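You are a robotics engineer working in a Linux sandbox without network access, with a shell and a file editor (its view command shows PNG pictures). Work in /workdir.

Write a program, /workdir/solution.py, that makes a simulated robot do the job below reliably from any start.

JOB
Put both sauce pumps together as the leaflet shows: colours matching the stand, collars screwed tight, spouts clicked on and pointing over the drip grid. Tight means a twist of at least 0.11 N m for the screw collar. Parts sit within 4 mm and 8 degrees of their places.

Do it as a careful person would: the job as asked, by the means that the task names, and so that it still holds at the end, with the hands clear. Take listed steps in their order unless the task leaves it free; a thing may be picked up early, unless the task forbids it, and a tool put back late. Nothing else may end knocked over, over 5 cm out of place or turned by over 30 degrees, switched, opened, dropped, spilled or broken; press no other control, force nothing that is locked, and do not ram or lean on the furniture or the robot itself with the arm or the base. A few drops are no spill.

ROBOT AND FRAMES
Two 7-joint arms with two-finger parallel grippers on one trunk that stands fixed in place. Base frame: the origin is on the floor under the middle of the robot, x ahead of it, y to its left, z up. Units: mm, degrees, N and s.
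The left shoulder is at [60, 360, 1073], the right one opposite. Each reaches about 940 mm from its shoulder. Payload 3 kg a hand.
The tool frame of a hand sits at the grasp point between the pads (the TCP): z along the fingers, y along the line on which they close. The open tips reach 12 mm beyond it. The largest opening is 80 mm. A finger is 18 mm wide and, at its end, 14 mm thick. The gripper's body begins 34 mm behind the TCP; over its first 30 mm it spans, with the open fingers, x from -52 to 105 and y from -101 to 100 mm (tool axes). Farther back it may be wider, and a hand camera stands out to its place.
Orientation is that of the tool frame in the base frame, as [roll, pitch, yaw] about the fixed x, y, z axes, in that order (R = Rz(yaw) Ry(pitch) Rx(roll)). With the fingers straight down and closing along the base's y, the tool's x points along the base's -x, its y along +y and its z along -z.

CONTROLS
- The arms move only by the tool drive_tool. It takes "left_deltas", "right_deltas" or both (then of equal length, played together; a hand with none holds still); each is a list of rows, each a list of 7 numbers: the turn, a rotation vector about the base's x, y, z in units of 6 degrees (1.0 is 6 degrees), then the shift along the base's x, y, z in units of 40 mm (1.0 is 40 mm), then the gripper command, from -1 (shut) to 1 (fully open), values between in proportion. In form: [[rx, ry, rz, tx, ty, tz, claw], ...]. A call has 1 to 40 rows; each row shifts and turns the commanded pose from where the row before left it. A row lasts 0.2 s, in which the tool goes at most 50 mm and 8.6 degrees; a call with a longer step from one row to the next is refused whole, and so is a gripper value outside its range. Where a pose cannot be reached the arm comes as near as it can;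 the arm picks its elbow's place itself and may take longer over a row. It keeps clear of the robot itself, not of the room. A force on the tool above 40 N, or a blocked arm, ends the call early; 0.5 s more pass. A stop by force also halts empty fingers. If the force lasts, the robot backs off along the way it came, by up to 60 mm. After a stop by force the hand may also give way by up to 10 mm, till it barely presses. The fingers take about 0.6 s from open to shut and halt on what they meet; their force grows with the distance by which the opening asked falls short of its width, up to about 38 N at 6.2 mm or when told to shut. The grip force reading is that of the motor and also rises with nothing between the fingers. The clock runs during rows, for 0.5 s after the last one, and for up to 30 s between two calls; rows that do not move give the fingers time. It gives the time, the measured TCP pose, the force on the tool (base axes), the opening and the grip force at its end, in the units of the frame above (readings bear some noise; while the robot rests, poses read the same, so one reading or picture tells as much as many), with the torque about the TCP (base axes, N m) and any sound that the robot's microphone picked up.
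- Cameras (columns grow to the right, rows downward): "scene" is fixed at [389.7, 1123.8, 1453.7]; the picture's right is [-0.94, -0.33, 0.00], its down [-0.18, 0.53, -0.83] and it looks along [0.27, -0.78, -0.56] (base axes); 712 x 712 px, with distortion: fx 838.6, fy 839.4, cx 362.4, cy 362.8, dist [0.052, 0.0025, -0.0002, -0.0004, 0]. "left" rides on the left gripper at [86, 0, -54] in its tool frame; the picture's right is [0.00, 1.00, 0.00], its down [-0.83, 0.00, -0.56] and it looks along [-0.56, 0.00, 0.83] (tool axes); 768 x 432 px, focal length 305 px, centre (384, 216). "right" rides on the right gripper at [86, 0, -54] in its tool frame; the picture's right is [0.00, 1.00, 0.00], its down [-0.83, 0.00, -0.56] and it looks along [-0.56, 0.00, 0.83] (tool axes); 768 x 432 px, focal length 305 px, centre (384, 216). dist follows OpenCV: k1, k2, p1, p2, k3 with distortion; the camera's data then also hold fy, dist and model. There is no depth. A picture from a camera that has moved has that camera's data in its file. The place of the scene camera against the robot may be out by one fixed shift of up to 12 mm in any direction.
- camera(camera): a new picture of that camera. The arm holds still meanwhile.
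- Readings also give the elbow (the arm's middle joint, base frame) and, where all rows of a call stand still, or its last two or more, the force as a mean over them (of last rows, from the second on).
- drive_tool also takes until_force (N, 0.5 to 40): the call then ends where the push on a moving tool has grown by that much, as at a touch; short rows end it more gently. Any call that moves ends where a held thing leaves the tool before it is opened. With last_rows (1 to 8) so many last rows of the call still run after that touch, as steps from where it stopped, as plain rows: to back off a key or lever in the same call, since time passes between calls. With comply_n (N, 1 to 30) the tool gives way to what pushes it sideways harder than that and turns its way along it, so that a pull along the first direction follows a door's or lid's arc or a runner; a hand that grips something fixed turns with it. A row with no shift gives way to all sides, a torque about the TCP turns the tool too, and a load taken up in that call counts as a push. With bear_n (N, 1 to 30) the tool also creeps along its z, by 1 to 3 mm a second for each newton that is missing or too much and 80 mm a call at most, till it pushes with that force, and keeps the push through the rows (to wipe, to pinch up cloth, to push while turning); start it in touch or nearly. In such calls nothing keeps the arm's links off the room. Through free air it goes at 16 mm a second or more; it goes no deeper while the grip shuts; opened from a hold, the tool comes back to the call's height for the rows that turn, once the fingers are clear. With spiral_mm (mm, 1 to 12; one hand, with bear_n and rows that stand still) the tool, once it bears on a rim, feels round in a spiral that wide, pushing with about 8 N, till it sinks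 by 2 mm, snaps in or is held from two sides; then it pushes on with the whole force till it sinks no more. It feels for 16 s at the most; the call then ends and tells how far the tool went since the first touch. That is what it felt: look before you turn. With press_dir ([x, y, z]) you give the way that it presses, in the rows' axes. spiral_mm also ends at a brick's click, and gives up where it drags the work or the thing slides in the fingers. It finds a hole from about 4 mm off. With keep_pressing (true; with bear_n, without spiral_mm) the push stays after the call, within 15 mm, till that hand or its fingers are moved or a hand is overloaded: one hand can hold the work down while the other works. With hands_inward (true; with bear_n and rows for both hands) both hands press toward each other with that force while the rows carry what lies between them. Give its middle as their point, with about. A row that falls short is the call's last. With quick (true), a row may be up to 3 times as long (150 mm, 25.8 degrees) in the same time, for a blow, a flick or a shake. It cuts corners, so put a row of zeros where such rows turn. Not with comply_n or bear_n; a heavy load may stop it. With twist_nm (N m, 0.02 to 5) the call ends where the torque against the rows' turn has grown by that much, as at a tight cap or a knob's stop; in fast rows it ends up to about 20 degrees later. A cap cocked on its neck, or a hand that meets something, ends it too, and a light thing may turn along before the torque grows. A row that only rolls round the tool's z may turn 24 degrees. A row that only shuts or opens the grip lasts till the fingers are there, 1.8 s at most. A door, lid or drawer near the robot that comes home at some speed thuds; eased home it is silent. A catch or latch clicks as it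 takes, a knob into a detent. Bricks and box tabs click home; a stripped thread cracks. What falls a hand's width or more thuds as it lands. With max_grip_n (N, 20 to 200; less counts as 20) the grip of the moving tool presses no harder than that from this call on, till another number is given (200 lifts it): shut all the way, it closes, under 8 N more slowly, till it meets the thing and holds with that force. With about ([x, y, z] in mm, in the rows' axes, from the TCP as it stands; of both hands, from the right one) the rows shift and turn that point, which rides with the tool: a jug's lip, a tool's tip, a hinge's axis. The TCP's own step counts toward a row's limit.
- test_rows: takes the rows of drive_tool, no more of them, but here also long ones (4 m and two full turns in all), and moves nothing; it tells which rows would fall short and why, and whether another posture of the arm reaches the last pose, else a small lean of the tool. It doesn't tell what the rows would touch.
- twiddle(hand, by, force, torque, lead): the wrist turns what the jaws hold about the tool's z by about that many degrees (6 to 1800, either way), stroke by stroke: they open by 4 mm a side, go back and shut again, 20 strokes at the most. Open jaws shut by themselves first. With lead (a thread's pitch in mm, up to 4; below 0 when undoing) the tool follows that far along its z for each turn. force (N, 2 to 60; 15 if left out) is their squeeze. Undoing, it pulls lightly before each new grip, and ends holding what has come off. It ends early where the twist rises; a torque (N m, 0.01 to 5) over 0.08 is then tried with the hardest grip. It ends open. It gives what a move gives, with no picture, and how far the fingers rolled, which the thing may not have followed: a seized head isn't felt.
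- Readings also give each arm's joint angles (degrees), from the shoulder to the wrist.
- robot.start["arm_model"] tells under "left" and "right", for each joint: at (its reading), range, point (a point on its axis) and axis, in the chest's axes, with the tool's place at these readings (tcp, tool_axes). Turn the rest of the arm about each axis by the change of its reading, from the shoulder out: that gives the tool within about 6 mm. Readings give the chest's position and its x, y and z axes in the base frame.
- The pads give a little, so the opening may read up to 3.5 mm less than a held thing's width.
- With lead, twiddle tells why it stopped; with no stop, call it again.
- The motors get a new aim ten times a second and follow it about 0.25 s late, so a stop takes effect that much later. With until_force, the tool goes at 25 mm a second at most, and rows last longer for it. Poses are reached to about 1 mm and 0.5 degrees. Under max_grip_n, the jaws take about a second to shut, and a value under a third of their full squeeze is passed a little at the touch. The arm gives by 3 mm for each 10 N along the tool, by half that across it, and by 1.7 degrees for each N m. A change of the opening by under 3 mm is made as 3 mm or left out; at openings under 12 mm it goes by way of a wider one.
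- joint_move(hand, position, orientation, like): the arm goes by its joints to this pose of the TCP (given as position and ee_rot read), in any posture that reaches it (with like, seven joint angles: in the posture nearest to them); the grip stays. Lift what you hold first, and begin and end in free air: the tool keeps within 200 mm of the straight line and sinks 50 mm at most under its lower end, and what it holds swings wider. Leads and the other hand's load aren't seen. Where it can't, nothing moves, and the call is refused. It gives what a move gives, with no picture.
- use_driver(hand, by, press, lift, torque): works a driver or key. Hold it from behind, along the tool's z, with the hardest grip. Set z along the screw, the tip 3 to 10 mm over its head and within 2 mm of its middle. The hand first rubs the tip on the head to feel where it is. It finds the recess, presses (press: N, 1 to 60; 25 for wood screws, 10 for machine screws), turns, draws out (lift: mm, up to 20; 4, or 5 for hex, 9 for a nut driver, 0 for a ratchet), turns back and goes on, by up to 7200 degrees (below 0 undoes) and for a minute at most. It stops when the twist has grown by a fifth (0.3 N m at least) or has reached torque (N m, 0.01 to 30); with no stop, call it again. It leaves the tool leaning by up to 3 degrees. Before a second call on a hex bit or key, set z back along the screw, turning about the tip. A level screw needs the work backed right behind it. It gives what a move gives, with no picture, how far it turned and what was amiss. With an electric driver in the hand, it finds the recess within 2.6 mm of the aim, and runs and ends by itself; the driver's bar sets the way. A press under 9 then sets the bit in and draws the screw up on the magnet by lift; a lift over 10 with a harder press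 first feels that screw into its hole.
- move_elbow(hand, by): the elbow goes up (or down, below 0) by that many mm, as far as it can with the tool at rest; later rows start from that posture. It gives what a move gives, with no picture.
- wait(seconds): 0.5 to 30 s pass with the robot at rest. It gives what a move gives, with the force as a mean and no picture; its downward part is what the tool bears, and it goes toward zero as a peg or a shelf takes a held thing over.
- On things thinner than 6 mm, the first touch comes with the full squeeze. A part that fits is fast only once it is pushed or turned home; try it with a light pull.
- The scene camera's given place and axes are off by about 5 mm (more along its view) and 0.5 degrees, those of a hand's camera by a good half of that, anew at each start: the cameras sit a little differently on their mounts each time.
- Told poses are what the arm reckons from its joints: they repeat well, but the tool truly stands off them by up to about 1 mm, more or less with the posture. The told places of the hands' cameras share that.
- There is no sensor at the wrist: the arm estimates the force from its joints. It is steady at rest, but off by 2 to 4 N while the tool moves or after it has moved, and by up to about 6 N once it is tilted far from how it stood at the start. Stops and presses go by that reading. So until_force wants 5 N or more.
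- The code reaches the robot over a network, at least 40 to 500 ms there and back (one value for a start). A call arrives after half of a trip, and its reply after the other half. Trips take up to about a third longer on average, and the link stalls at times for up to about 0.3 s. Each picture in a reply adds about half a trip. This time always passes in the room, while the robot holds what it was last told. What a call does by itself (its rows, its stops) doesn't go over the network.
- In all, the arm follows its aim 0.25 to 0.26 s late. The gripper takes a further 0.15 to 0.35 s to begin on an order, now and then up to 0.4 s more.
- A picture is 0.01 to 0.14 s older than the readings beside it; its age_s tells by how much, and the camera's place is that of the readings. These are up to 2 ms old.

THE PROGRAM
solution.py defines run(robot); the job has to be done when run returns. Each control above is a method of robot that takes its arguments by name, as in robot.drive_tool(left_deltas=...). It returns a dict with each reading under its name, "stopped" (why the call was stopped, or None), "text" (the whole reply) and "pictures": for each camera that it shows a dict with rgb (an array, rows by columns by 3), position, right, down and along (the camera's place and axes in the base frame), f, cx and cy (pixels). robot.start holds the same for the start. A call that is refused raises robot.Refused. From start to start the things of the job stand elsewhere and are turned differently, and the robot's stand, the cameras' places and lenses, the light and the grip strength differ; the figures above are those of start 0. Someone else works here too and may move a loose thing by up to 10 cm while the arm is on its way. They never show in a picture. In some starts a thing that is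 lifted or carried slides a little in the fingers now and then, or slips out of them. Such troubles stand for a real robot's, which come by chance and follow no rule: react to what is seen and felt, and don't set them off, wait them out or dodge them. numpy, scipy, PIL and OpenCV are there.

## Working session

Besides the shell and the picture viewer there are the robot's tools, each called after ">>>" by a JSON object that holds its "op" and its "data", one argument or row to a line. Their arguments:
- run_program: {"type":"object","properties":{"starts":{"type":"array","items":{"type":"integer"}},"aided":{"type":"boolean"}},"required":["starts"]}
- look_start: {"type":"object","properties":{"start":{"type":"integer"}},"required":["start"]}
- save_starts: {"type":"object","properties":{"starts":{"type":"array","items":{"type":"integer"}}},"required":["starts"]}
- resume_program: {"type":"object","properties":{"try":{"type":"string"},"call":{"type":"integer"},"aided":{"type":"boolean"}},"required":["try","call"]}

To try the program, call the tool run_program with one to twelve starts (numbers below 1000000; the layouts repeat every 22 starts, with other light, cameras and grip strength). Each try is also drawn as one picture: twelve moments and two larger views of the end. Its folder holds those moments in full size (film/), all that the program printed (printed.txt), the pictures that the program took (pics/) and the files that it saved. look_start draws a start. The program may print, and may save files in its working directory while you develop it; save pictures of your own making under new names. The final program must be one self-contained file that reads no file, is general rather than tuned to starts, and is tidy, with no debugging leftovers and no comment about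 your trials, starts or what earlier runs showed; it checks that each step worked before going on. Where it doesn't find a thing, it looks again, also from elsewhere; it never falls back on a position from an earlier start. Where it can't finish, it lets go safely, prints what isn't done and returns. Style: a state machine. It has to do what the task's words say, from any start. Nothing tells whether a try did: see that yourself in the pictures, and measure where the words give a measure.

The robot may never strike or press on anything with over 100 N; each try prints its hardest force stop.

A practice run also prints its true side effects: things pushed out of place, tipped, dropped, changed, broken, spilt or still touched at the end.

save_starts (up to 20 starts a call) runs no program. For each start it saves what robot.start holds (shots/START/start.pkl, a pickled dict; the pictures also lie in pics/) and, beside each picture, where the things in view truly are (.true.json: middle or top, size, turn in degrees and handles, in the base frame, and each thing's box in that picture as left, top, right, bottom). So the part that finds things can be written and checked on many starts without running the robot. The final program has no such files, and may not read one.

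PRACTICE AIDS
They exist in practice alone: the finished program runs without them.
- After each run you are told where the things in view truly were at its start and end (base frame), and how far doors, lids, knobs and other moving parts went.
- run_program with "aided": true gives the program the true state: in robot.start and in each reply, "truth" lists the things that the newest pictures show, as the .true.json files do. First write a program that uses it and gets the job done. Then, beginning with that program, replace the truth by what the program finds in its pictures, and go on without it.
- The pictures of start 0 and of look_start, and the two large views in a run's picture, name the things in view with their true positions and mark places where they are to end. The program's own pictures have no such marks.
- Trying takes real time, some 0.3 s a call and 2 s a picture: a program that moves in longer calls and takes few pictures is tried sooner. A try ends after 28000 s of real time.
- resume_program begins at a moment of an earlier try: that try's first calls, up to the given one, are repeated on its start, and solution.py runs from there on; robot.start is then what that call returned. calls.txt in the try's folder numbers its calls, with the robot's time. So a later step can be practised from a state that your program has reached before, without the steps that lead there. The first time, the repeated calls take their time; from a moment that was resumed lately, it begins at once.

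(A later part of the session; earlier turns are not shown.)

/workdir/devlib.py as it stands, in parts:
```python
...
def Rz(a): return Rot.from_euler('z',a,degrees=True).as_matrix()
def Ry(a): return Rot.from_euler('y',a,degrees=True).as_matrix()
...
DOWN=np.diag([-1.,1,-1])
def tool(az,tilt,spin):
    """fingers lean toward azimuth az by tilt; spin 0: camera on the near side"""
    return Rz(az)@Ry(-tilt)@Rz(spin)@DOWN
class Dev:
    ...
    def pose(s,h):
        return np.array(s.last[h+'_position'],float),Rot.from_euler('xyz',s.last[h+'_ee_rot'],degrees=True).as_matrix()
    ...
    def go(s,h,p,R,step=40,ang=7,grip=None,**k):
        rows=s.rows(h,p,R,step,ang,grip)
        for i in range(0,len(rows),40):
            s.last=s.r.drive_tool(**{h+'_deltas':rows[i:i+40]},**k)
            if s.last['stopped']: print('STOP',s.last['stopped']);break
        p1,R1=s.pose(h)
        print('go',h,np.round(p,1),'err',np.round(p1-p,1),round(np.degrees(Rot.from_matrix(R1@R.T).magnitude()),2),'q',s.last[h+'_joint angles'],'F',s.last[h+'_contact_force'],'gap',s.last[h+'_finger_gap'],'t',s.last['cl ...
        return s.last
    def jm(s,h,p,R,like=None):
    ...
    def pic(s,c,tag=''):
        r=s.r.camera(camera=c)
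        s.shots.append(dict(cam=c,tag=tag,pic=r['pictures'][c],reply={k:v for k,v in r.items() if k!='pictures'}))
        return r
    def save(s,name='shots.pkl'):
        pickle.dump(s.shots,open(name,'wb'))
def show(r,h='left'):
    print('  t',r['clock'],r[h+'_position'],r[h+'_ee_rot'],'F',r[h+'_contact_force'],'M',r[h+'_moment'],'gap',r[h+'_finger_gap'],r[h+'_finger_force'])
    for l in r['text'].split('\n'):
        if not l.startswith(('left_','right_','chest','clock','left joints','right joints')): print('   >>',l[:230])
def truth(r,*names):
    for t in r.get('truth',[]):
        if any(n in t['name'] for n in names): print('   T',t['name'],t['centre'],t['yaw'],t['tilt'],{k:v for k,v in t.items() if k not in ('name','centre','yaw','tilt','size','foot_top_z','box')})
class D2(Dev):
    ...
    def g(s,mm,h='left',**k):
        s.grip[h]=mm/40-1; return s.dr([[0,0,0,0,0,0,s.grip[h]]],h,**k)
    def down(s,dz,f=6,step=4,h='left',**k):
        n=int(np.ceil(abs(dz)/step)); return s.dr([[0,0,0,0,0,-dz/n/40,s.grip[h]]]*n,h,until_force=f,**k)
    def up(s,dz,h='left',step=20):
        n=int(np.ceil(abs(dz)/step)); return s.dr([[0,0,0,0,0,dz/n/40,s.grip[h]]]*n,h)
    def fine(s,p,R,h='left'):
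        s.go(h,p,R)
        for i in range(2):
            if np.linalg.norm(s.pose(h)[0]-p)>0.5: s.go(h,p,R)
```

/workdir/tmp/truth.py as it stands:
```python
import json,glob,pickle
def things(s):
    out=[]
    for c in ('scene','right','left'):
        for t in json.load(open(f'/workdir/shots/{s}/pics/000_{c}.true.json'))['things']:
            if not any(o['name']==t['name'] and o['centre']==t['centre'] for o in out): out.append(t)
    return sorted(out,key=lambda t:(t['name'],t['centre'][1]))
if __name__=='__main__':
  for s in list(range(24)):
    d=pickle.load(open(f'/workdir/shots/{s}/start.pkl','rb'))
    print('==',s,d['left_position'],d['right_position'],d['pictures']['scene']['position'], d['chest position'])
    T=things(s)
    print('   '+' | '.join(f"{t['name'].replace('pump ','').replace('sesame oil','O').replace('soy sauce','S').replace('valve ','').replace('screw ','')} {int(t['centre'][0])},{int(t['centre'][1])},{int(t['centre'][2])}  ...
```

```bash
cd /workdir && cat runs/009_start0/printed.txt | tail -60; cat runs/009_start0/calls.txt | head -5; python3 tmp/truth.py | head -80
```

```text
   T pump spring [613.0, 457.0, 765.0] -152.0 0 {}
   T pump spring [693.0, -74.0, 765.0] -87.0 0 {}
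  t 140.8 [612.0, 457.2, 782.3] [179.7, -0.2, -179.9] F [-1.0, 0.1, 0.2] M [0.03, -0.09, -0.05] gap 31.7 0.1
  t 142.8 [612.0, 457.0, 782.4] [179.7, -0.2, 180.0] F [-0.9, 0.1, 0.2] M [0.02, -0.1, -0.04] gap 15.1 18.1
  t 144.2 [611.4, 457.3, 831.7] [179.7, -0.3, 180.0] F [-0.6, 0.0, 0.4] M [0.03, -0.04, -0.04] gap 15.1 18.9
   T pump spring [613.0, 457.0, 815.0] -152.0 1 {}
   T pump spring [693.0, -74.0, 765.0] -87.0 0 {}
  t 146.9 [612.2, 457.3, 962.9] [179.8, -0.2, 180.0] F [-0.2, 0.3, 0.0] M [0.22, 0.11, -0.19] gap 15.1 18.2
go left [665.2 161.7 960. ] err [-0.3 -0.7 -0.5] 0.24 q [50.3, 26.3, -35.7, 105.2, 18.4, 54.3, 16.4] F [-1.1, 0.1, 0.8] gap 15.1 t 149.3
go left [665.2 161.7 906. ] err [-0.2  0.3 -0.8] 0.36 q [48.1, 30.9, -32.8, 106.9, 21.8, 48.4, 14.7] F [0.1, 0.4, 0.5] gap 15.1 t 150.5
go left [665.2 161.7 906. ] err [-0.3 -0.6  0. ] 0.46 q [47.8, 31.0, -32.6, 106.3, 21.8, 49.3, 14.1] F [0.4, 0.1, 0.1] gap 15.1 t 151.5
go left [665.2 161.7 906. ] err [0.7 0.8 0.2] 0.36 q [48.0, 30.9, -32.8, 106.6, 21.7, 48.6, 14.7] F [0.1, -0.2, 0.0] gap 15.1 t 152.5
   T pump spring [667.0, 162.0, 889.0] -141.0 1 {}
   T pump spring [693.0, -74.0, 765.0] -87.0 0 {}
  t 155.6 [665.8, 161.9, 878.5] [-180.0, 0.1, -169.7] F [-0.4, 0.5, 1.4] M [0.07, 0.03, 0.05] gap 15.1 18.5
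   >> stopped in row 9 (left hand): the force on the tool changed by as much as was asked; the commanded pose now lies on the row's line, as far along as the tool got
  t 156.6 [665.8, 161.9, 879.4] [-180.0, 0.1, -169.7] F [0.0, 0.3, 0.8] M [0.14, 0.06, 0.0] gap 15.1 18.8
  t 158.3 [665.8, 161.9, 879.4] [-180.0, 0.1, -169.7] F [-0.1, 0.4, 0.9] M [0.13, 0.06, -0.01] gap 24.1 0.1
  t 159.9 [665.4, 162.3, 959.5] [-180.0, 0.1, -169.7] F [-0.6, 0.5, 0.0] M [-0.09, -0.13, 0.02] gap 24.1 0.1
   T valve ball [669.0, 160.0, 804.0] -66.0 11 {}
   T pump spring [666.0, 160.0, 828.0] -124.0 6 {}
   T valve ball [686.0, -29.0, 755.0] -99.0 0 {}
   T pump spring [693.0, -74.0, 765.0] -87.0 0 {}
go left [690.3 356.4 950. ] err [ 0.  -1.   0.3] 0.51 q [32.5, 26.0, -35.4, 107.0, 18.9, 52.9, -12.2] F [-0.1, -0.8, 0.8] gap 28.1 t 162.1
go left [690.3 356.4 825. ] err [ 0.2  0.9 -0.5] 0.3 q [28.0, 38.6, -29.1, 107.9, 27.8, 40.4, -17.1] F [-1.0, -0.2, 0.5] gap 28.1 t 163.7
   T pump plunger [691.0, 356.0, 771.0] 12.0 0 {}
   T pump plunger [715.0, -145.0, 779.0] -141.0 0 {}
  t 166.8 [690.9, 357.5, 794.3] [179.9, 0.3, -179.8] F [-0.1, -0.2, 0.7] M [0.1, -0.01, 0.2] gap 28.1 0.0
  t 168.2 [690.8, 357.5, 794.2] [179.9, 0.2, -179.8] F [-0.2, 0.0, 0.6] M [0.1, 0.04, 0.19] gap 9.7 38.0
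  t 169.6 [690.1, 357.4, 843.8] [179.9, 0.2, -179.8] F [-1.3, -1.0, -1.6] M [0.32, -0.04, -0.01] gap 9.7 38.2
   T pump plunger [691.0, 357.0, 821.0] 13.0 0 {}
   T pump plunger [715.0, -145.0, 779.0] -141.0 0 {}
  t 172.3 [690.2, 356.9, 974.4] [179.9, 0.2, -179.8] F [0.4, 1.8, -0.2] M [-0.17, 0.05, -0.08] gap 9.7 38.0
go left [665.2 161.7 975. ] err [0.7 0.5 0.6] 0.33 q [48.6, 24.6, -34.0, 104.4, 15.8, 56.0, 18.0] F [-0.6, 0.7, 2.7] gap 9.7 t 174.1
go left [665.2 161.7 927. ] err [-0.2  0.2 -0.9] 0.28 q [48.1, 28.8, -33.1, 106.2, 19.9, 50.9, 15.6] F [-0.4, -0.7, 0.1] gap 9.7 t 175.4
go left [665.2 161.7 927. ] err [ 0.  -0.8  0.5] 0.28 q [48.2, 28.8, -33.1, 106.1, 19.9, 51.1, 15.7] F [-0.5, -0.5, -0.1] gap 9.7 t 176.4
go left [665.2 161.7 927. ] err [-0.3  0.1  0.1] 0.51 q [48.3, 28.6, -33.2, 106.6, 19.6, 50.3, 15.4] F [-0.4, -0.6, -0.2] gap 9.7 t 177.4
   T pump plunger [665.0, 161.0, 904.0] 23.0 0 {}
   T pump plunger [715.0, -145.0, 779.0] -141.0 0 {}
  t 180.7 [665.7, 161.7, 898.6] [179.9, 0.4, -170.3] F [-0.2, 0.2, 1.3] M [0.03, -0.02, 0.0] gap 9.7 38.0
   >> stopped in row 10 (left hand): the force on the tool changed by as much as was asked; the commanded pose now lies on the row's line, as far along as the tool got
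   T pump spring [664.0, 161.0, 827.0] -124.0 0 {}
   T pump plunger [666.0, 161.0, 876.0] 24.0 0 {}
   T pump spring [693.0, -74.0, 765.0] -87.0 0 {}
   T pump plunger [715.0, -145.0, 779.0] -141.0 0 {}
  t 182.6 [665.9, 161.8, 898.2] [180.0, 0.4, -170.3] F [-0.9, 0.1, 3.9] M [0.07, -0.06, -0.02] gap 9.7 37.7
  t 183.9 [665.7, 162.0, 897.7] [180.0, 0.5, -170.3] F [-0.8, 0.0, 7.4] M [0.12, -0.11, 0.0] gap 9.7 38.7
  t 185.3 [666.3, 161.9, 897.5] [-179.9, 0.6, -170.3] F [-1.1, 0.0, 11.2] M [0.12, -0.09, 0.04] gap 9.7 37.4
  t 186.7 [666.4, 161.9, 897.3] [-179.9, 0.6, -170.3] F [-2.1, 0.2, 14.8] M [0.1, -0.03, 0.03] gap 9.7 37.9
  t 187.7 [664.9, 162.8, 898.7] [179.9, 0.4, -170.3] F [0.1, 0.2, 0.3] M [0.02, -0.09, -0.11] gap 9.7 38.4
  t 189.1 [664.9, 162.9, 898.7] [179.9, 0.3, -170.3] F [-0.2, 0.3, -0.3] M [0.03, -0.05, -0.1] gap 23.5 0.1
  t 190.5 [665.2, 162.3, 958.1] [179.9, 0.3, -170.3] F [0.0, -0.5, -0.6] M [0.03, -0.07, -0.13] gap 23.5 0.0
   T pump barrel [666.0, 161.0, 813.0] -79.0 0 {}
   T valve ball [668.0, 161.0, 804.0] -66.0 12 {}
   T pump spring [666.0, 161.0, 828.0] -128.0 4 {}
   T pump plunger [664.0, 162.0, 876.0] 20.0 4 {}
   T pump barrel [834.0, 16.0, 767.0] -149.0 73 {}
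   T valve ball [686.0, -29.0, 755.0] -99.0 0 {}
   T pump spring [693.0, -74.0, 765.0] -87.0 0 {}
   T pump plunger [715.0, -145.0, 779.0] -141.0 0 {}
1 1.9 s joint_move
2 5.6 s joint_move
3 7.6 s drive_tool
4 7.9 s camera
5 10.2 s drive_tool
== 0 [265.1, 726.6, 1000.2] [484.9, -19.6, 1064.0] [ 389.7 1123.8 1453.7] [-0.0, 0.0, 1073.1]
   barrel 834,16,767 y-149 T73 | barrel 946,378,793 y-170 | plunger 715,-145,779 y-141 | plunger 691,356,771 y12 | rack 751,-85,782 y-95 | spring 693,-74,765 y-87 | spring 613,457,765 y-151 | stand 677,211,765 y101 | collar 690,34,757 y-37 | collar 669,421,757 y70 | O jar 821,635,793 y16 | O spout 725,564,759 y-44 | S jar 805,-214,793 y118 | S spout 673,-241,759 y4 | ball 686,-29,755 y-99 | ball 736,669,755 y-139
== 1 [486.1, 405.3, 1023.5] [583.3, -103.7, 1067.6] [ 103.9  856.3 1905.4] [0.0, -0.0, 1072.9]
   barrel 944,-195,793 y-23 | barrel 863,377,793 y128 | plunger 775,-136,779 y180 | plunger 731,576,779 y178 | rack 765,-84,782 y-90 | spring 782,-209,765 y114 | spring 794,415,765 y-51 | stand 716,214,765 y-90 | collar 611,-31,757 y54 | collar 653,546,757 y177 | O jar 900,660,793 y94 | O spout 718,384,756 y-112 T24 | S jar 842,-123,793 y-34 | S spout 764,-40,759 y80 | ball 725,-92,755 y27 | ball 666,671,755 y-73
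== 2 [509.9, 438.7, 1082.2] [509.5, -102.0, 1054.3] [ 582.9  856.8 1619. ] [0.2, -0.0, 1072.9]
   barrel 847,49,766 y-22 T75 | barrel 896,360,793 y-104 | plunger 725,-25,779 y127 | plunger 725,404,779 y149 | rack 752,-103,782 y-93 | spring 776,-143,765 y132 | spring 699,493,765 y-11 | stand 685,230,765 y104 | collar 669,3,757 y147 | collar 629,449,757 y-46 | O jar 906,657,793 y-145 | O spout 829,515,759 y36 | S jar 847,-235,793 y28 | S spout 642,-231,753 y-164 T3 | ball 771,-54,755 y73 | ball 790,444,755 y-21
== 3 [271.8, 722.6, 995.4] [567.2, -34.2, 1076.1] [ 303.6  809.4 1750.9] [-0.0, 0.2, 1072.9]
   barrel 826,97,767 y164 T73 | barrel 822,418,767 y-2 T73 | plunger 761,111,779 y109 | plunger 677,406,779 y81 | rack 750,-28,782 y-93 | spring 756,28,765 y-116 | spring 585,437,757 y11 | stand 760,269,765 y170 | collar 649,26,757 y74 | collar 615,592,757 y-51 | O jar 847,660,793 y-122 | O spout 679,561,759 y163 | S jar 920,-168,792 y41 T10 | S spout 684,-159,759 y-107 | ball 596,-52,755 y-180 | ball 708,459,755 y74
== 4 [501.2, 436.9, 1020.6] [551.5, -27.5, 1040.2] [-329.9 1139.9 2013.2] [-0.0, -0.1, 1073.0]
   barrel 818,-39,767 y-105 T73 | barrel 849,376,766 y-170 T75 | plunger 712,-51,779 y36 | plunger 608,504,779 y127 | rack 771,-108,782 y-81 | spring 629,10,765 y23 | spring 692,687,748 y-178 T90 | stand 715,203,765 y179 | collar 783,-139,757 y103 | collar 708,531,757 y121 | O jar 821,557,793 y147 | O spout 641,369,756 y-116 T30 | S jar 919,-270,789 y127 T11 | S spout 713,32,753 y-54 T3 | ball 653,-177,755 y-172 | ball 607,613,755 y-37
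== 5 [552.0, 397.5, 1098.4] [481.4, -60.4, 996.1] [ 569.5 -575.2 1599.6] [-0.1, 0.0, 1073.2]
   barrel 812,-33,767 y17 T73 | barrel 809,337,767 y-6 T73 | plunger 736,33,747 y5 T94 | plunger 786,440,779 y-85 | rack 752,-159,782 y-84 | spring 602,-134,765 y180 | spring 748,419,765 y107 | stand 749,163,765 y146 | collar 592,-17,754 y-165 T16 | collar 635,358,757 y45 | O jar 952,540,789 y166 T10 | O spout 638,603,759 y-96 | S jar 857,-329,789 y-64 T10 | S spout 696,-183,759 y37 | ball 771,-110,755 y160 | ball 621,540,755 y149
== 6 [566.0, 343.3, 1065.5] [479.7, -72.7, 1031.5] [ 572.7 -531.  1640.2] [-0.1, -0.2, 1073.0]
   barrel 864,-17,767 y5 T73 | barrel 833,413,774 y-64 T86 | plunger 605,-174,779 y-79 | plunger 618,305,771 y55 | rack 751,-136,782 y-90 | spring 739,-252,765 y-27 | spring 616,480,765 y109 | stand 787,174,765 y87 | collar 719,-65,757 y-3 | collar 759,331,755 y178 T19 | O jar 907,595,793 y-11 | O spout 714,591,759 y-18 | S jar 884,-311,790 y140 T7 | S spout 690,15,759 y-143 | ball 634,4,755 y-82 | ball 637,365,755 y154
== 7 [567.7, 401.1, 1065.8] [621.3, -171.1, 1045.3] [ 732.8  749.7 1709.3] [-0.2, 0.0, 1073.0]
   barrel 839,-129,767 y66 T73 | barrel 847,558,767 y-60 T73 | plunger 696,36,779 y170 | plunger 625,462,779 y-23 | rack 758,-95,782 y-90 | spring 740,36,765 y-137 | spring 754,550,765 y161 | stand 737,153,765 y176 | collar 589,49,754 y7 T16 | collar 615,358,755 y-122 T18 | O jar 840,337,790 y-66 T8 | O spout 713,478,759 y-173 | S jar 819,-269,789 y-83 T11 | S spout 660,-89,759 y-1 | ball 712,-115,755 y-72 | ball 589,477,755 y42
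== 8 [557.5, 371.5, 1014.8] [634.1, -128.5, 1083.0] [ 426.2  867.1 1961.1] [-0.1, -0.2, 1073.0]
   barrel 793,-19,766 y-29 T71 | barrel 911,295,793 y1 | plunger 589,-202,779 y-76 | plunger 707,554,779 y99 | rack 758,465,782 y-90 | spring 774,-125,765 y115 | spring 651,443,765 y-108 | stand 735,157,765 y-165 | collar 627,-80,757 y80 | collar 588,381,756 y-109 T23 | O jar 819,461,793 y-35 | O spout 632,319,759 y77 | S jar 853,-326,790 y-127 T8 | S spout 702,-5,756 y50 T30 | ball 679,-290,755 y148 | ball 586,481,747 y134
== 9 [421.7, 332.2, 1098.7] [481.8, -57.6, 1036.4] [ 614.9 -568.4 1523.7] [-0.0, 0.1, 1073.0]
   barrel 874,-100,767 y-28 T73 | barrel 812,408,793 y5 | plunger 747,-179,779 y6 | plunger 578,627,747 y-106 T94 | rack 787,-101,782 y-90 | spring 646,-81,765 y158 | spring 609,538,765 y103 | stand 726,208,765 y173 | collar 785,-255,755 y-55 T18 | collar 658,491,757 y-10 | O jar 842,599,793 y99 | O spout 711,580,759 y-108 | S jar 922,-237,793 y-53 | S spout 697,-12,759 y-157 | ball 626,27,755 y108 | ball 754,456,755 y-15
== 10 [507.5, 388.1, 1064.4] [483.3, -42.9, 1033.9] [ 566.7  958.9 1535.1] [0.2, 0.0, 1073.0]
   barrel 899,-269,793 y-82 | barrel 807,664,766 y-146 T71 | plunger 677,-253,779 y65 | plunger 781,510,779 y-136 | rack 782,-108,782 y-88 | spring 741,-241,765 y33 | spring 669,463,765 y-38 | stand 760,217,765 y-7 | collar 624,-122,757 y-12 | collar 610,422,757 y-110 | O jar 890,385,793 y-14 | O spout 689,575,759 y6 | S jar 885,-190,793 y-88 | S spout 636,59,754 y-153 T12 | ball 705,45,747 y-155 | ball 737,304,747 y-111 T120
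== 11 [498.7, 366.0, 1084.0] [483.5, -42.0, 996.0] [ 576.7 -584.7 1436.3] [0.1, 0.1, 1073.0]
   barrel 818,-268,793 y-17 | barrel 881,377,793 y121 | plunger 746,92,747 y-69 T95 | plunger 622,461,779 y-169 | rack 758,-95,782 y-90 | spring 770,-15,765 y-26 | spring 632,507,765 y-15 | stand 753,199,765 y-162 | collar 624,-39,757 y81 | collar 719,563,757 y95 | O jar 855,674,793 y44 | O spout 599,610,753 y68 T3 | S jar 826,-95,793 y125 | S spout 687,-217,759 y74 | ball 624,33,755 y-41 | ball 754,336,747 y51 T116
== 12 [540.8, 394.1, 1021.7] [632.4, -38.0, 1010.5] [-281.6 1249.  1839. ] [0.1, -0.1, 1072.9]
   barrel 805,-158,767 y-175 T73 | barrel 829,349,793 y97 | plunger 665,-159,779 y50 | plunger 619,645,779 y-116 | rack 748,-97,782 y-87 | spring 613,-79,765 y136 | spring 718,509,765 y104 | stand 669,202,765 y-108 | collar 649,-11,757 y148 | collar 641,600,757 y-1 | O jar 846,640,793 y158 | O spout 737,633,759 y121 | S jar 812,-271,790 y147 T7 | S spout 599,-190,753 y102 T3 | ball 743,45,755 y140 | ball 783,414,755 y140
== 13 [472.7, 426.6, 1040.3] [427.8, -562.2, 1012.6] [ 424.4  862.8 2129. ] [0.0, -0.2, 1073.1]
   barrel 869,-120,767 y161 T73 | barrel 841,375,767 y-7 T73 | plunger 726,-21,779 y-100 | plunger 585,368,771 y148 | rack 767,512,782 y-92 | spring 726,-179,765 y16 | spring 657,443,765 y112 | stand 747,220,765 y-179 | collar 667,29,757 y26 | collar 731,648,757 y-103 | O jar 929,626,793 y110 | O spout 643,633,759 y-92 | S jar 855,-242,793 y-132 | S spout 616,-220,753 y45 T3 | ball 760,-240,755 y-162 | ball 663,490,755 y-141
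== 14 [536.6, 383.9, 1036.2] [654.7, -16.9, 1065.6] [-135.2  901.  1683.6] [0.0, -0.1, 1073.0]
   barrel 817,17,767 y159 T73 | barrel 831,675,793 y117 | plunger 641,-209,779 y-173 | plunger 681,442,779 y-110 | rack 758,-95,782 y-90 | spring 719,-62,765 y136 | spring 699,550,765 y144 | stand 681,203,765 y-74 | collar 583,-203,755 y-100 T18 | collar 769,366,757 y3 T26 | O jar 937,340,785 y-52 | O spout 613,511,759 y0 | S jar 822,-287,785 y-93 | S spout 723,-235,759 y78 | ball 666,-64,755 y53 | ball 630,599,755 y-55
== 15 [267.6, 725.0, 1029.0] [564.5, -36.3, 1084.5] [ 201.2  878.4 1654.1] [0.0, 0.0, 1073.1]
   barrel 873,11,767 y138 T73 | barrel 826,418,767 y-60 T73 | plunger 586,15,771 y-120 | plunger 717,527,779 y-4 | rack 775,-94,782 y-91 | spring 794,-183,765 y94 | spring 741,607,765 y44 | stand 712,214,765 y12 | collar 667,-159,757 y133 | collar 755,669,755 y145 T19 | O jar 863,568,793 y-92 | O spout 634,684,750 y164 T90 | S jar 843,-101,793 y-78 | S spout 708,-244,759 y34 | ball 610,-111,755 y-79 | ball 776,568,755 y-151
== 16 [354.0, 391.2, 1070.7] [479.9, -71.1, 1045.6] [ 273.5 1211.8 1656. ] [-0.0, 0.2, 1073.1]
   barrel 808,43,764 y95 T81 | barrel 827,388,767 y-3 T73 | plunger 657,-234,779 y114 | plunger 708,387,779 y7 | rack 758,-95,782 y-90 | spring 579,12,757 y-126 | spring 571,573,748 y89 T90 | stand 750,224,765 y49 | collar 708,-64,757 y-83 | collar 684,508,757 y-144 | O jar 935,593,792 y67 T10 | O spout 794,678,752 y106 T22 | S jar 838,-166,793 y-62 | S spout 612,-80,759 y65 | ball 737,45,755 y-178 | ball 651,567,755 y127
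== 17 [483.6, 427.5, 1088.2] [567.2, -103.8, 1090.9] [ 596.5 -164.7 1781.5] [0.0, -0.0, 1072.9]
   barrel 844,-117,804 y-38 T3 | barrel 826,445,767 y71 T73 | plunger 593,47,747 y7 T94 | plunger 716,444,779 y-16 | rack 758,-145,782 y-90 | spring 772,-68,765 y110 | spring 664,316,765 y-172 | stand 744,154,765 y-52 | collar 695,-111,757 y74 | collar 662,528,757 y45 | O jar 952,552,790 y126 T7 | O spout 747,579,759 y53 | S jar 834,-214,793 y-75 | S spout 605,-248,765 y90 T21 | ball 798,47,747 y110 T98 | ball 590,394,755 y-151
== 18 [513.0, 312.0, 1038.1] [691.8, -47.7, 1032.2] [ 640.8  859.4 1599.5] [0.0, 0.1, 1073.0]
   barrel 806,-18,766 y11 T75 | barrel 819,376,767 y-72 T73 | plunger 732,-299,779 y-47 | plunger 745,418,779 y-119 | rack 759,-168,782 y-82 | spring 664,-99,765 y111 | spring 579,480,757 y18 | stand 792,158,765 y-177 | collar 694,-36,757 y69 | collar 637,467,757 y19 | O jar 961,306,790 y99 T8 | O spout 749,632,753 y157 T12 | S jar 840,-178,793 y-29 | S spout 640,-219,759 y109 | ball 597,-47,755 y95 | ball 781,507,755 y160
== 19 [456.2, 429.8, 1059.6] [577.5, -37.5, 1075.4] [ 424.9 1256.1 1691.5] [0.1, 0.0, 1072.8]
   barrel 817,-19,767 y-130 T73 | barrel 834,686,793 y33 | plunger 625,-135,779 y5 | plunger 612,437,779 y-46 | rack 752,-97,782 y-91 | spring 645,72,748 y-3 T90 | spring 768,476,765 y21 | stand 705,218,765 y115 | collar 679,-90,757 y-144 | collar 671,476,757 y-88 | O jar 842,543,793 y38 | O spout 674,661,759 y135 | S jar 834,-273,790 y56 T7 | S spout 673,-231,759 y5 | ball 610,-45,755 y109 | ball 761,646,755 y35
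== 20 [507.8, 353.6, 1072.3] [582.6, -30.5, 1093.3] [ 654.2 -481.  1743.6] [0.1, 0.2, 1072.9]
   barrel 886,5,766 y132 T71 | barrel 833,372,793 y-83 | plunger 773,-74,779 y137 | plunger 671,422,779 y-42 | rack 742,-109,782 y-87 | spring 597,-227,765 y-71 | spring 604,515,765 y71 | stand 763,206,765 y14 | collar 662,-16,757 y-139 | collar 600,394,755 y161 T18 | O jar 917,615,793 y-106 | O spout 786,502,759 y147 | S jar 814,-169,793 y145 | S spout 693,-232,759 y83 | ball 645,-67,755 y-62 | ball 672,673,755 y147
== 21 [493.3, 388.2, 1045.2] [641.1, -136.5, 1017.6] [ 240.3  785.3 2014.4] [0.1, -0.0, 1072.9]
   barrel 866,-75,770 y-29 T78 | barrel 931,383,793 y-175 | plunger 690,-211,779 y98 | plunger 695,511,779 y85 | rack 781,-97,782 y-89 | spring 656,-238,765 y175 | spring 717,637,765 y55 | stand 812,205,765 y95 | collar 641,-26,757 y30 | collar 600,451,757 y25 | O jar 811,511,793 y-59 | O spout 690,382,759 y-10 | S jar 911,-274,789 y166 T7 | S spout 695,-93,759 y-93 | ball 702,35,755 y-57 | ball 721,562,755 y-49
== 22 [513.1, 437.4, 999.6] [407.0, -54.2, 1060.3] [ 503.3 -758.5 1780.9] [-0.1, 0.1, 1073.0]
   barrel 834,16,767 y-149 T73 | barrel 946,377,793 y-170 | plunger 715,-145,779 y-141 | plunger 691,356,771 y12 | rack 764,530,782 y-91 | spring 693,-74,765 y-87 | spring 613,457,765 y-152 | stand 677,211,765 y101 | collar 690,34,757 y-37 | collar 669,421,757 y70 | O jar 821,635,793 y16 | O spout 725,564,759 y-44 | S jar 805,-214,793 y118 | S spout 673,-241,759 y4 | ball 686,-29,755 y-99 | ball 736,668,755 y-139
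== 23 [476.8, 437.3, 1087.6] [530.8, -94.0, 1087.6] [ 662.6 -625.4 1402. ] [-0.2, -0.0, 1073.0]
   barrel 944,-195,793 y-23 | barrel 862,377,793 y128 | plunger 775,-136,779 y180 | plunger 731,576,779 y178 | rack 765,-84,782 y-90 | spring 782,-209,765 y114 | spring 794,415,765 y-51 | stand 716,214,765 y-89 | collar 611,-31,757 y54 | collar 653,546,757 y177 | O jar 900,660,793 y94 | O spout 718,384,756 y-112 T24 | S jar 842,-123,793 y-34 | S spout 764,-40,759 y80 | ball 725,-92,755 y27 | ball 666,672,755 y-73
```

View /workdir/start0/pics/000_scene.png

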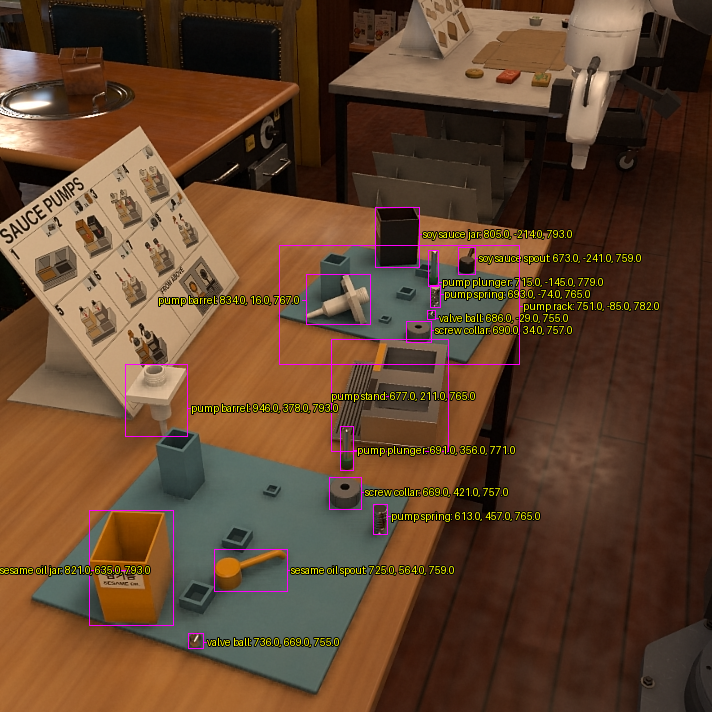

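```bash
cd /workdir && cat > tmp/e8.py <<'EOF'
PO=np.array([665.5,161.5,0])
def find(r,name,near):
    T=[t for t in r.get('truth',[]) if name in t['name']]
    return min(T,key=lambda t:np.linalg.norm(np.array(t['centre'][:2])-near[:2]))
def run(robot):
    d=D2(robot); Z=np.array([0,0,1.]); d.grip['left']=-.4
    d.last=robot.wait(seconds=0.5)
    Rr=Rz(70)@Ry(-(78-34.17))@DOWN
    R=tool(0,0,10)
    # palm on stem
    d.go('left',PO+930*Z,R,grip=.4); d.go('left',PO+890*Z,R); d.down(28); truth(d.pic('left'),'plunger'); d.up(80); truth(d.pic('left'),'plunger')
    # collar
    p=np.array([668.9,421.3,0]); R0=tool(0,0,0)
    d.go('left',p+960*Z,R0,grip=.4); d.go('left',p+800*Z,R0); truth(d.pic('left'),'collar'); d.fine(p+771*Z,R0); d.g(0,max_grip_n=200); d.up(50); truth(d.pic('left'),'collar')
    d.up(140); d.go('left',PO+975*Z,R); 
    d.jm('right',[620,20,935],Rr,like=[30,40,0,90,0,40,0])
    r=d.pic('right'); truth(r,'plunger','collar')
    t=find(r,'plunger',PO); c=np.array(t['centre'],float); top=PO+(c-PO)*2; top[2]=0
    print('stem top guess',top)
    d.fine(top+940*Z,R); truth(d.pic('left'),'collar','plunger'); d.pic('right')
    d.down(25); truth(d.pic('right'),'collar','plunger'); d.pic('left')
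    z=d.pose('left')[0][2]
    d.go('left',PO+z*Z,R)
    d.down(50); truth(d.pic('right'),'collar','plunger'); d.pic('left')
    d.save()
EOF
cat devlib.py tmp/e8.py > solution.py
```

```text
(no output)
```

>>> {"op": "resume_program", "data": {
  "try": "009_start0",
  "call": 118,
  "aided": true
}}

```text
start 0: the program ran to its end; ended at 230 s after 30 calls; force stops 0; side effects: pump collar oil is still touched; picture: runs/010_start0/film.png
truly, at the start (base frame, mm): pump stand middle [677.0, 211.0, 765.0], turned 101.0 degrees; sesame oil jar middle [821.0, 635.0, 793.0], turned 16.0 degrees; pump barrel middle [946.0, 378.0, 793.0], turned -170.0 degrees; valve ball middle [736.0, 669.0, 755.0], turned -139.0 degrees; pump spring middle [613.0, 457.0, 765.0], turned -151.0 degrees; pump plunger middle [691.0, 356.0, 771.0], turned 12.0 degrees; soy sauce jar middle [805.0, -214.0, 793.0], turned 118.0 degrees; pump barrel middle [834.0, 16.0, 767.0], turned -149.0 degrees; valve ball middle [686.0, -29.0, 755.0], turned -99.0 degrees; pump spring middle [693.0, -74.0, 765.0], turned -87.0 degrees; pump plunger middle [715.0, -145.0, 779.0], turned -141.0 degrees; screw collar middle [669.0, 421.0, 757.0], turned 70.0 degrees; sesame oil spout middle [725.0, 564.0, 759.0], turned -44.0 degrees; screw collar middle [690.0, 34.0, 757.0], turned -37.0 degrees; soy sauce spout middle [673.0, -241.0, 759.0], turned 4.0 degrees; pump rack middle [751.0, -85.0, 782.0], turned -95.0 degrees
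truly, at the end (base frame, mm): pump stand middle [676.0, 211.0, 765.0], turned 100.0 degrees; sesame oil jar middle [666.0, 161.0, 793.0], turned -79.0 degrees; pump barrel middle [666.0, 161.0, 813.0], turned -79.0 degrees; pump plunger middle [666.0, 162.0, 876.0], turned 22.0 degrees; soy sauce jar middle [805.0, -214.0, 793.0], turned 118.0 degrees; pump barrel middle [834.0, 16.0, 767.0], turned -149.0 degrees; valve ball middle [686.0, -29.0, 755.0], turned -99.0 degrees; pump spring middle [693.0, -74.0, 765.0], turned -87.0 degrees; pump plunger middle [715.0, -145.0, 779.0], turned -141.0 degrees; screw collar middle [666.0, 161.0, 871.0], turned 82.0 degrees; sesame oil spout middle [725.0, 564.0, 759.0], turned -44.0 degrees; screw collar middle [690.0, 34.0, 757.0], turned -37.0 degrees; soy sauce spout middle [673.0, -241.0, 759.0], turned 4.0 degrees; pump rack middle [751.0, -85.0, 782.0], turned -95.0 degrees; pump rack middle [764.0, 530.0, 782.0], turned -91.0 degrees; sauce pumps leaflet middle [1120.0, 167.0, 873.0], turned -84.0 degrees
0] -37.0 0 {}
go left [668.9 421.3 771. ] err [ 0.1 -0.1  0.5] 0.49 q [20.0, 42.5, -25.4, 110.1, 30.5, 34.5, -25.0] F [-0.5, -0.1, 1.1] gap 55.6 t 206.8
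go left [668.9 421.3 771. ] err [0.1 0.  0. ] 0.3 q [19.9, 42.4, -25.3, 110.2, 30.5, 34.4, -25.5] F [-0.6, -0.2, 0.6] gap 55.6 t 207.8
  t 209.7 [668.9, 421.3, 770.5] [-179.9, -0.1, 179.8] F [-0.6, -0.2, 0.3] M [0.1, -0.17, -0.18] gap 35.7 38.2
  t 211.1 [669.4, 421.7, 820.8] [-179.9, 0.1, 179.8] F [-0.3, -0.2, 0.6] M [0.06, 0.01, -0.09] gap 35.7 37.5
   T screw collar [669.0, 421.0, 808.0] 70.0 0 {}
   T screw collar [690.0, 34.0, 757.0] -37.0 0 {}
  t 213.7 [668.9, 421.2, 961.1] [-179.9, 0.1, 179.8] F [-0.7, -0.3, 0.8] M [-0.03, -0.18, -0.19] gap 35.7 38.3
go left [665.5 161.5 975. ] err [ 0.  -0.4 -0.4] 0.32 q [46.3, 24.0, -31.3, 104.5, 14.8, 55.6, 18.5] F [-0.4, -0.1, 0.2] gap 35.7 t 215.9
jm right [620  20 935] err [-0.3  0.6  0.2] 0.38 q [-22.9, 42.4, 56.6, 120.9, -6.3, 3.3, -47.7] t 218.7 None
   T pump plunger [665.0, 163.0, 876.0] 28.0 4 {}
   T screw collar [665.0, 161.0, 961.0] 80.0 0 {}
   T screw collar [690.0, 34.0, 757.0] -37.0 0 {}
stem top guess [664.5 164.5   0. ]
go left [664.5 164.5 940. ] err [1.1 0.1 0. ] 0.32 q [46.5, 27.0, -31.6, 106.1, 17.7, 51.8, 16.3] F [-1.4, 0.2, 1.1] gap 35.7 t 220.1
go left [664.5 164.5 940. ] err [-0.4  0.3  0. ] 0.2 q [46.7, 26.7, -31.7, 106.5, 17.6, 51.7, 16.9] F [-1.5, 0.4, 1.2] gap 35.7 t 221.1
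   T pump plunger [665.0, 163.0, 876.0] 28.0 4 {}
   T pump plunger [715.0, -145.0, 779.0] -141.0 0 {}
   T screw collar [664.0, 164.0, 927.0] 80.0 0 {}
   T screw collar [690.0, 34.0, 757.0] -37.0 0 {}
  t 224.2 [664.0, 164.5, 914.9] [-180.0, 0.0, -169.8] F [-0.5, 0.5, 0.6] M [0.01, 0.04, -0.09] gap 35.7 38.1
   T pump plunger [665.0, 163.0, 876.0] 28.0 4 {}
   T pump plunger [715.0, -145.0, 779.0] -141.0 0 {}
   T screw collar [664.0, 164.0, 902.0] 80.0 0 {}
   T screw collar [690.0, 34.0, 757.0] -37.0 0 {}
go left [665.5 161.5 914.9] err [-0.5  0.1 -0.3] 0.2 q [45.8, 29.3, -30.3, 106.6, 19.0, 49.2, 16.3] F [-0.2, 0.9, 1.0] gap 35.7 t 226.2
  t 229.1 [665.3, 161.8, 883.4] [-180.0, 0.0, -169.8] F [-0.3, 0.1, 0.3] M [-0.16, -0.06, -0.22] gap 35.5 38.2
   >> stopped in row 11 (left hand): the force on the tool changed by as much as was asked; the commanded pose now lies on the row's line, as far along as the tool got
   T pump plunger [666.0, 162.0, 876.0] 22.0 3 {}
   T screw collar [666.0, 161.0, 871.0] 82.0 0 {}
   T screw collar [690.0, 34.0, 757.0] -37.0 0 {}
```

```bash
cd /workdir && head -20 runs/010_start0/printed.txt; ls runs/010_start0/pics; tail -2 runs/010_start0/calls.txt; cat tmp/mont.py
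```

```text
go left [665.5 161.5 930. ] err [ 0.6 -0.3 -0.2] 0.22 q [45.8, 28.0, -30.5, 106.0, 18.0, 51.0, 16.8] F [-0.6, -0.7, 0.6] gap 55.6 t 195.4
go left [665.5 161.5 890. ] err [-0.4  0.8  0.1] 0.14 q [44.3, 31.4, -28.5, 106.9, 20.1, 46.8, 15.4] F [-0.6, 0.1, 0.0] gap 55.6 t 196.6
  t 198.8 [665.7, 161.8, 873.2] [180.0, -0.1, -170.0] F [0.6, 0.0, 2.1] M [-0.07, 0.05, -0.16] gap 55.6 0.0
   >> stopped in row 7 (left hand): the force on the tool changed by as much as was asked; the commanded pose now lies on the row's line, as far along as the tool got
   T pump plunger [665.0, 163.0, 876.0] 27.0 4 {}
   T pump plunger [715.0, -145.0, 779.0] -141.0 0 {}
  t 200.9 [664.7, 161.9, 952.4] [180.0, -0.1, -169.9] F [-0.5, -0.9, -0.1] M [-0.06, -0.07, 0.0] gap 55.6 0.1
   T pump plunger [665.0, 163.0, 876.0] 28.0 4 {}
   T pump plunger [715.0, -145.0, 779.0] -141.0 0 {}
go left [668.9 421.3 960. ] err [0.6 0.  0.1] 0.22 q [27.9, 22.0, -36.3, 111.1, 16.3, 52.1, -16.7] F [0.6, -0.2, -0.1] gap 55.6 t 203.5
go left [668.9 421.3 800. ] err [-0.2  0.2  0.3] 0.46 q [21.3, 38.7, -27.2, 111.8, 29.4, 36.0, -25.0] F [-0.6, 0.9, 0.0] gap 55.6 t 205.3
   T screw collar [669.0, 421.0, 757.0] 70.0 0 {}
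   T screw collar [690.0, 34.0, 757.0] -37.0 0 {}
go left [668.9 421.3 771. ] err [ 0.1 -0.1  0.5] 0.49 q [20.0, 42.5, -25.4, 110.1, 30.5, 34.5, -25.0] F [-0.5, -0.1, 1.1] gap 55.6 t 206.8
go left [668.9 421.3 771. ] err [0.1 0.  0. ] 0.3 q [19.9, 42.4, -25.3, 110.2, 30.5, 34.4, -25.5] F [-0.6, -0.2, 0.6] gap 55.6 t 207.8
  t 209.7 [668.9, 421.3, 770.5] [-179.9, -0.1, 179.8] F [-0.6, -0.2, 0.3] M [0.1, -0.17, -0.18] gap 35.7 38.2
  t 211.1 [669.4, 421.7, 820.8] [-179.9, 0.1, 179.8] F [-0.3, -0.2, 0.6] M [0.06, 0.01, -0.09] gap 35.7 37.5
   T screw collar [669.0, 421.0, 808.0] 70.0 0 {}
   T screw collar [690.0, 34.0, 757.0] -37.0 0 {}
  t 213.7 [668.9, 421.2, 961.1] [-179.9, 0.1, 179.8] F [-0.7, -0.3, 0.8] M [-0.03, -0.18, -0.19] gap 35.7 38.3
144_left.json
144_left.png
150_left.json
150_left.png
152_left.json
152_left.png
155_left.json
155_left.png
161_left.json
161_left.png
166_right.json
166_right.png
169_left.json
169_left.png
170_right.json
170_right.png
172_right.json
172_right.png
173_left.json
173_left.png
176_right.json
176_right.png
177_left.json
177_left.png
147 229.4 s camera
148 229.8 s camera
import sys
from PIL import Image,ImageDraw
def mont(files,out,cols=2,scale=1.0):
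    ims=[Image.open(f).convert('RGB') for f in files]
    ims=[i.resize((int(i.width*scale),int(i.height*scale)),Image.LANCZOS) for i in ims]
    w=max(i.width for i in ims);h=max(i.height for i in ims)
    rows=(len(ims)+cols-1)//cols
    M=Image.new('RGB',(w*cols,h*rows))
    for k,i in enumerate(ims):
        ImageDraw.Draw(i).text((3,3),files[k].split('/')[-1],fill=(255,255,0))
        M.paste(i,((k%cols)*w,(k//cols)*h))
    M.save(out)
if __name__=='__main__':
    mont(sys.argv[4:],sys.argv[1],int(sys.argv[2]),float(sys.argv[3]))
```

```bash
cd /workdir && P=runs/010_start0/pics; python3 tmp/mont.py tmp/m.png 2 1 $P/144_left.png $P/166_right.png $P/169_left.png $P/170_right.png $P/176_right.png $P/177_left.png
```

```text
(no output)
```

View /workdir/tmp/m.png

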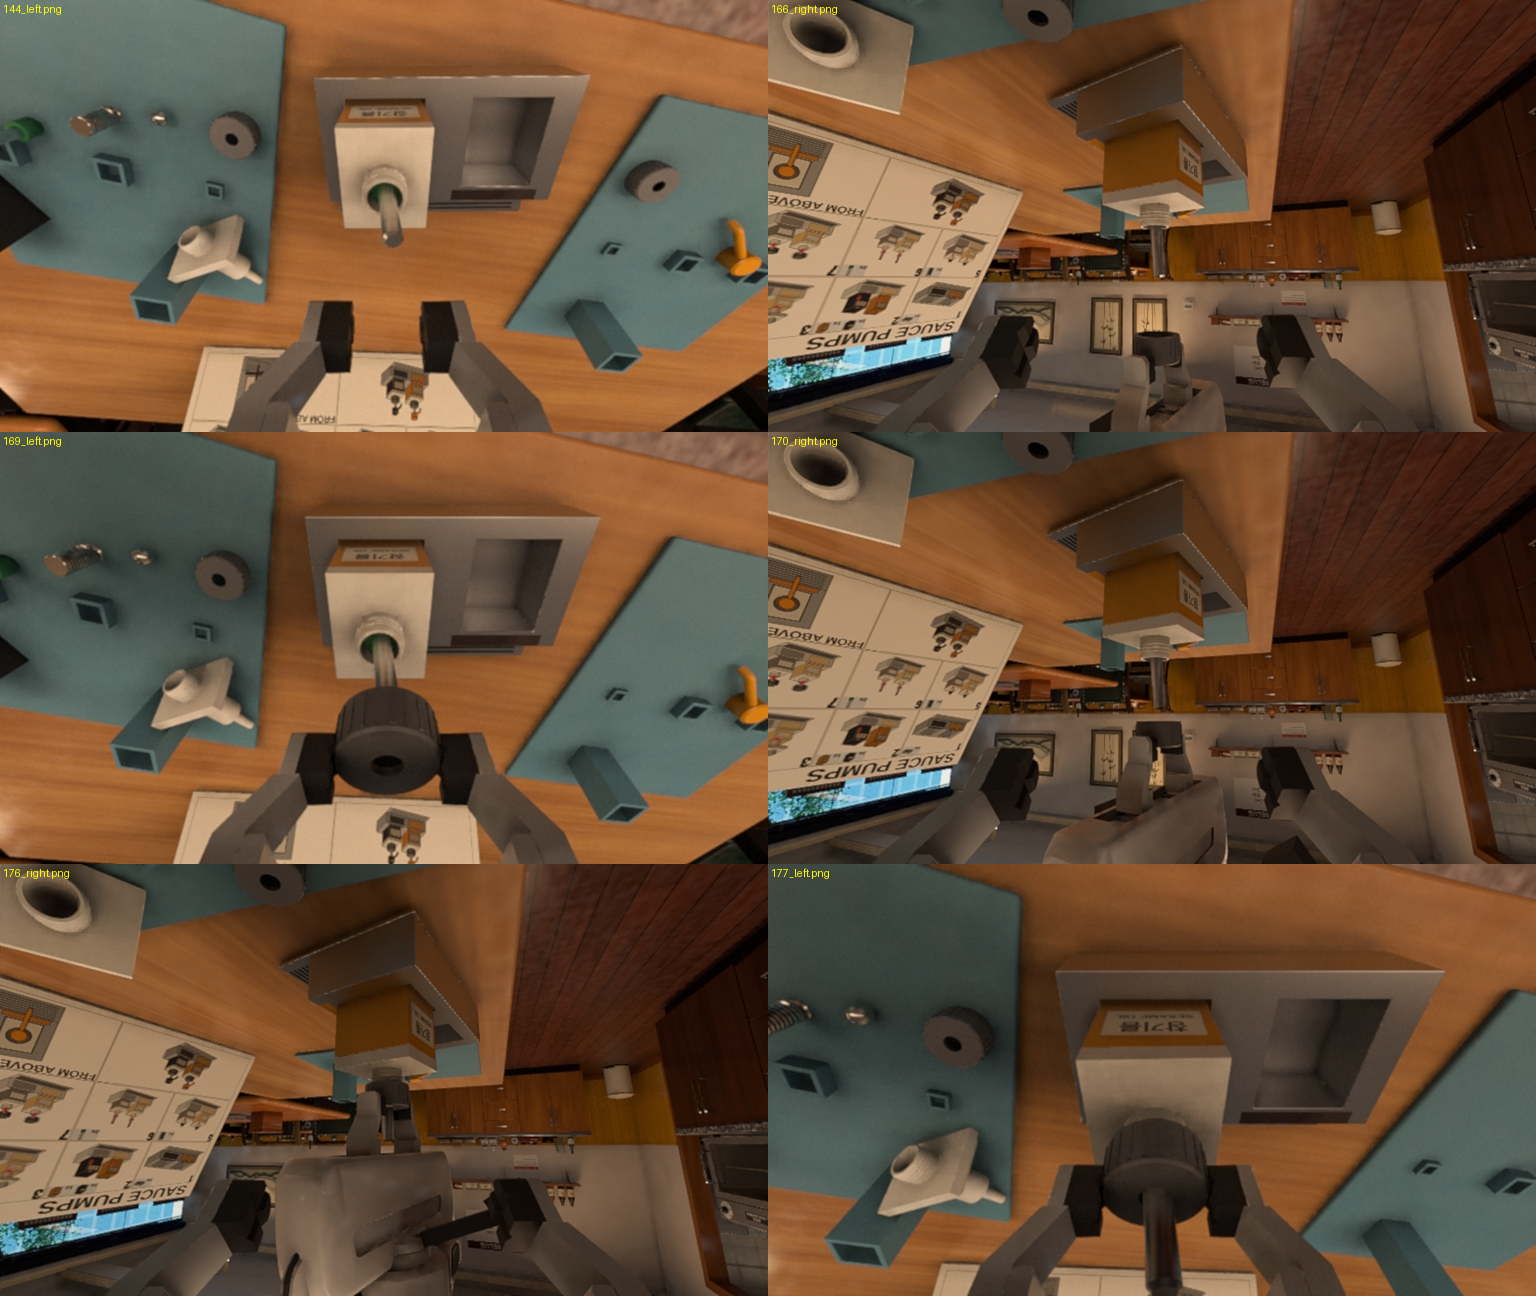

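```bash
cd /workdir && cat > tmp/e9.py <<'EOF'
PO=np.array([665.5,161.5,0])
def run(robot):
    d=D2(robot); Z=np.array([0,0,1.]); d.grip['left']=-1
    d.last=robot.wait(seconds=0.5)
    for i in range(6):
        d.last=robot.twiddle(hand='left',by=180,force=20,torque=0.16,lead=3); show(d.last); print(d.last['stopped'], d.last['left_joint angles'])
        truth(d.pic('right'),'collar','plunger','barrel','stand')
    d.pic('left')
    d.save()
EOF
cat devlib.py tmp/e9.py > solution.py
```

```text
(no output)
```

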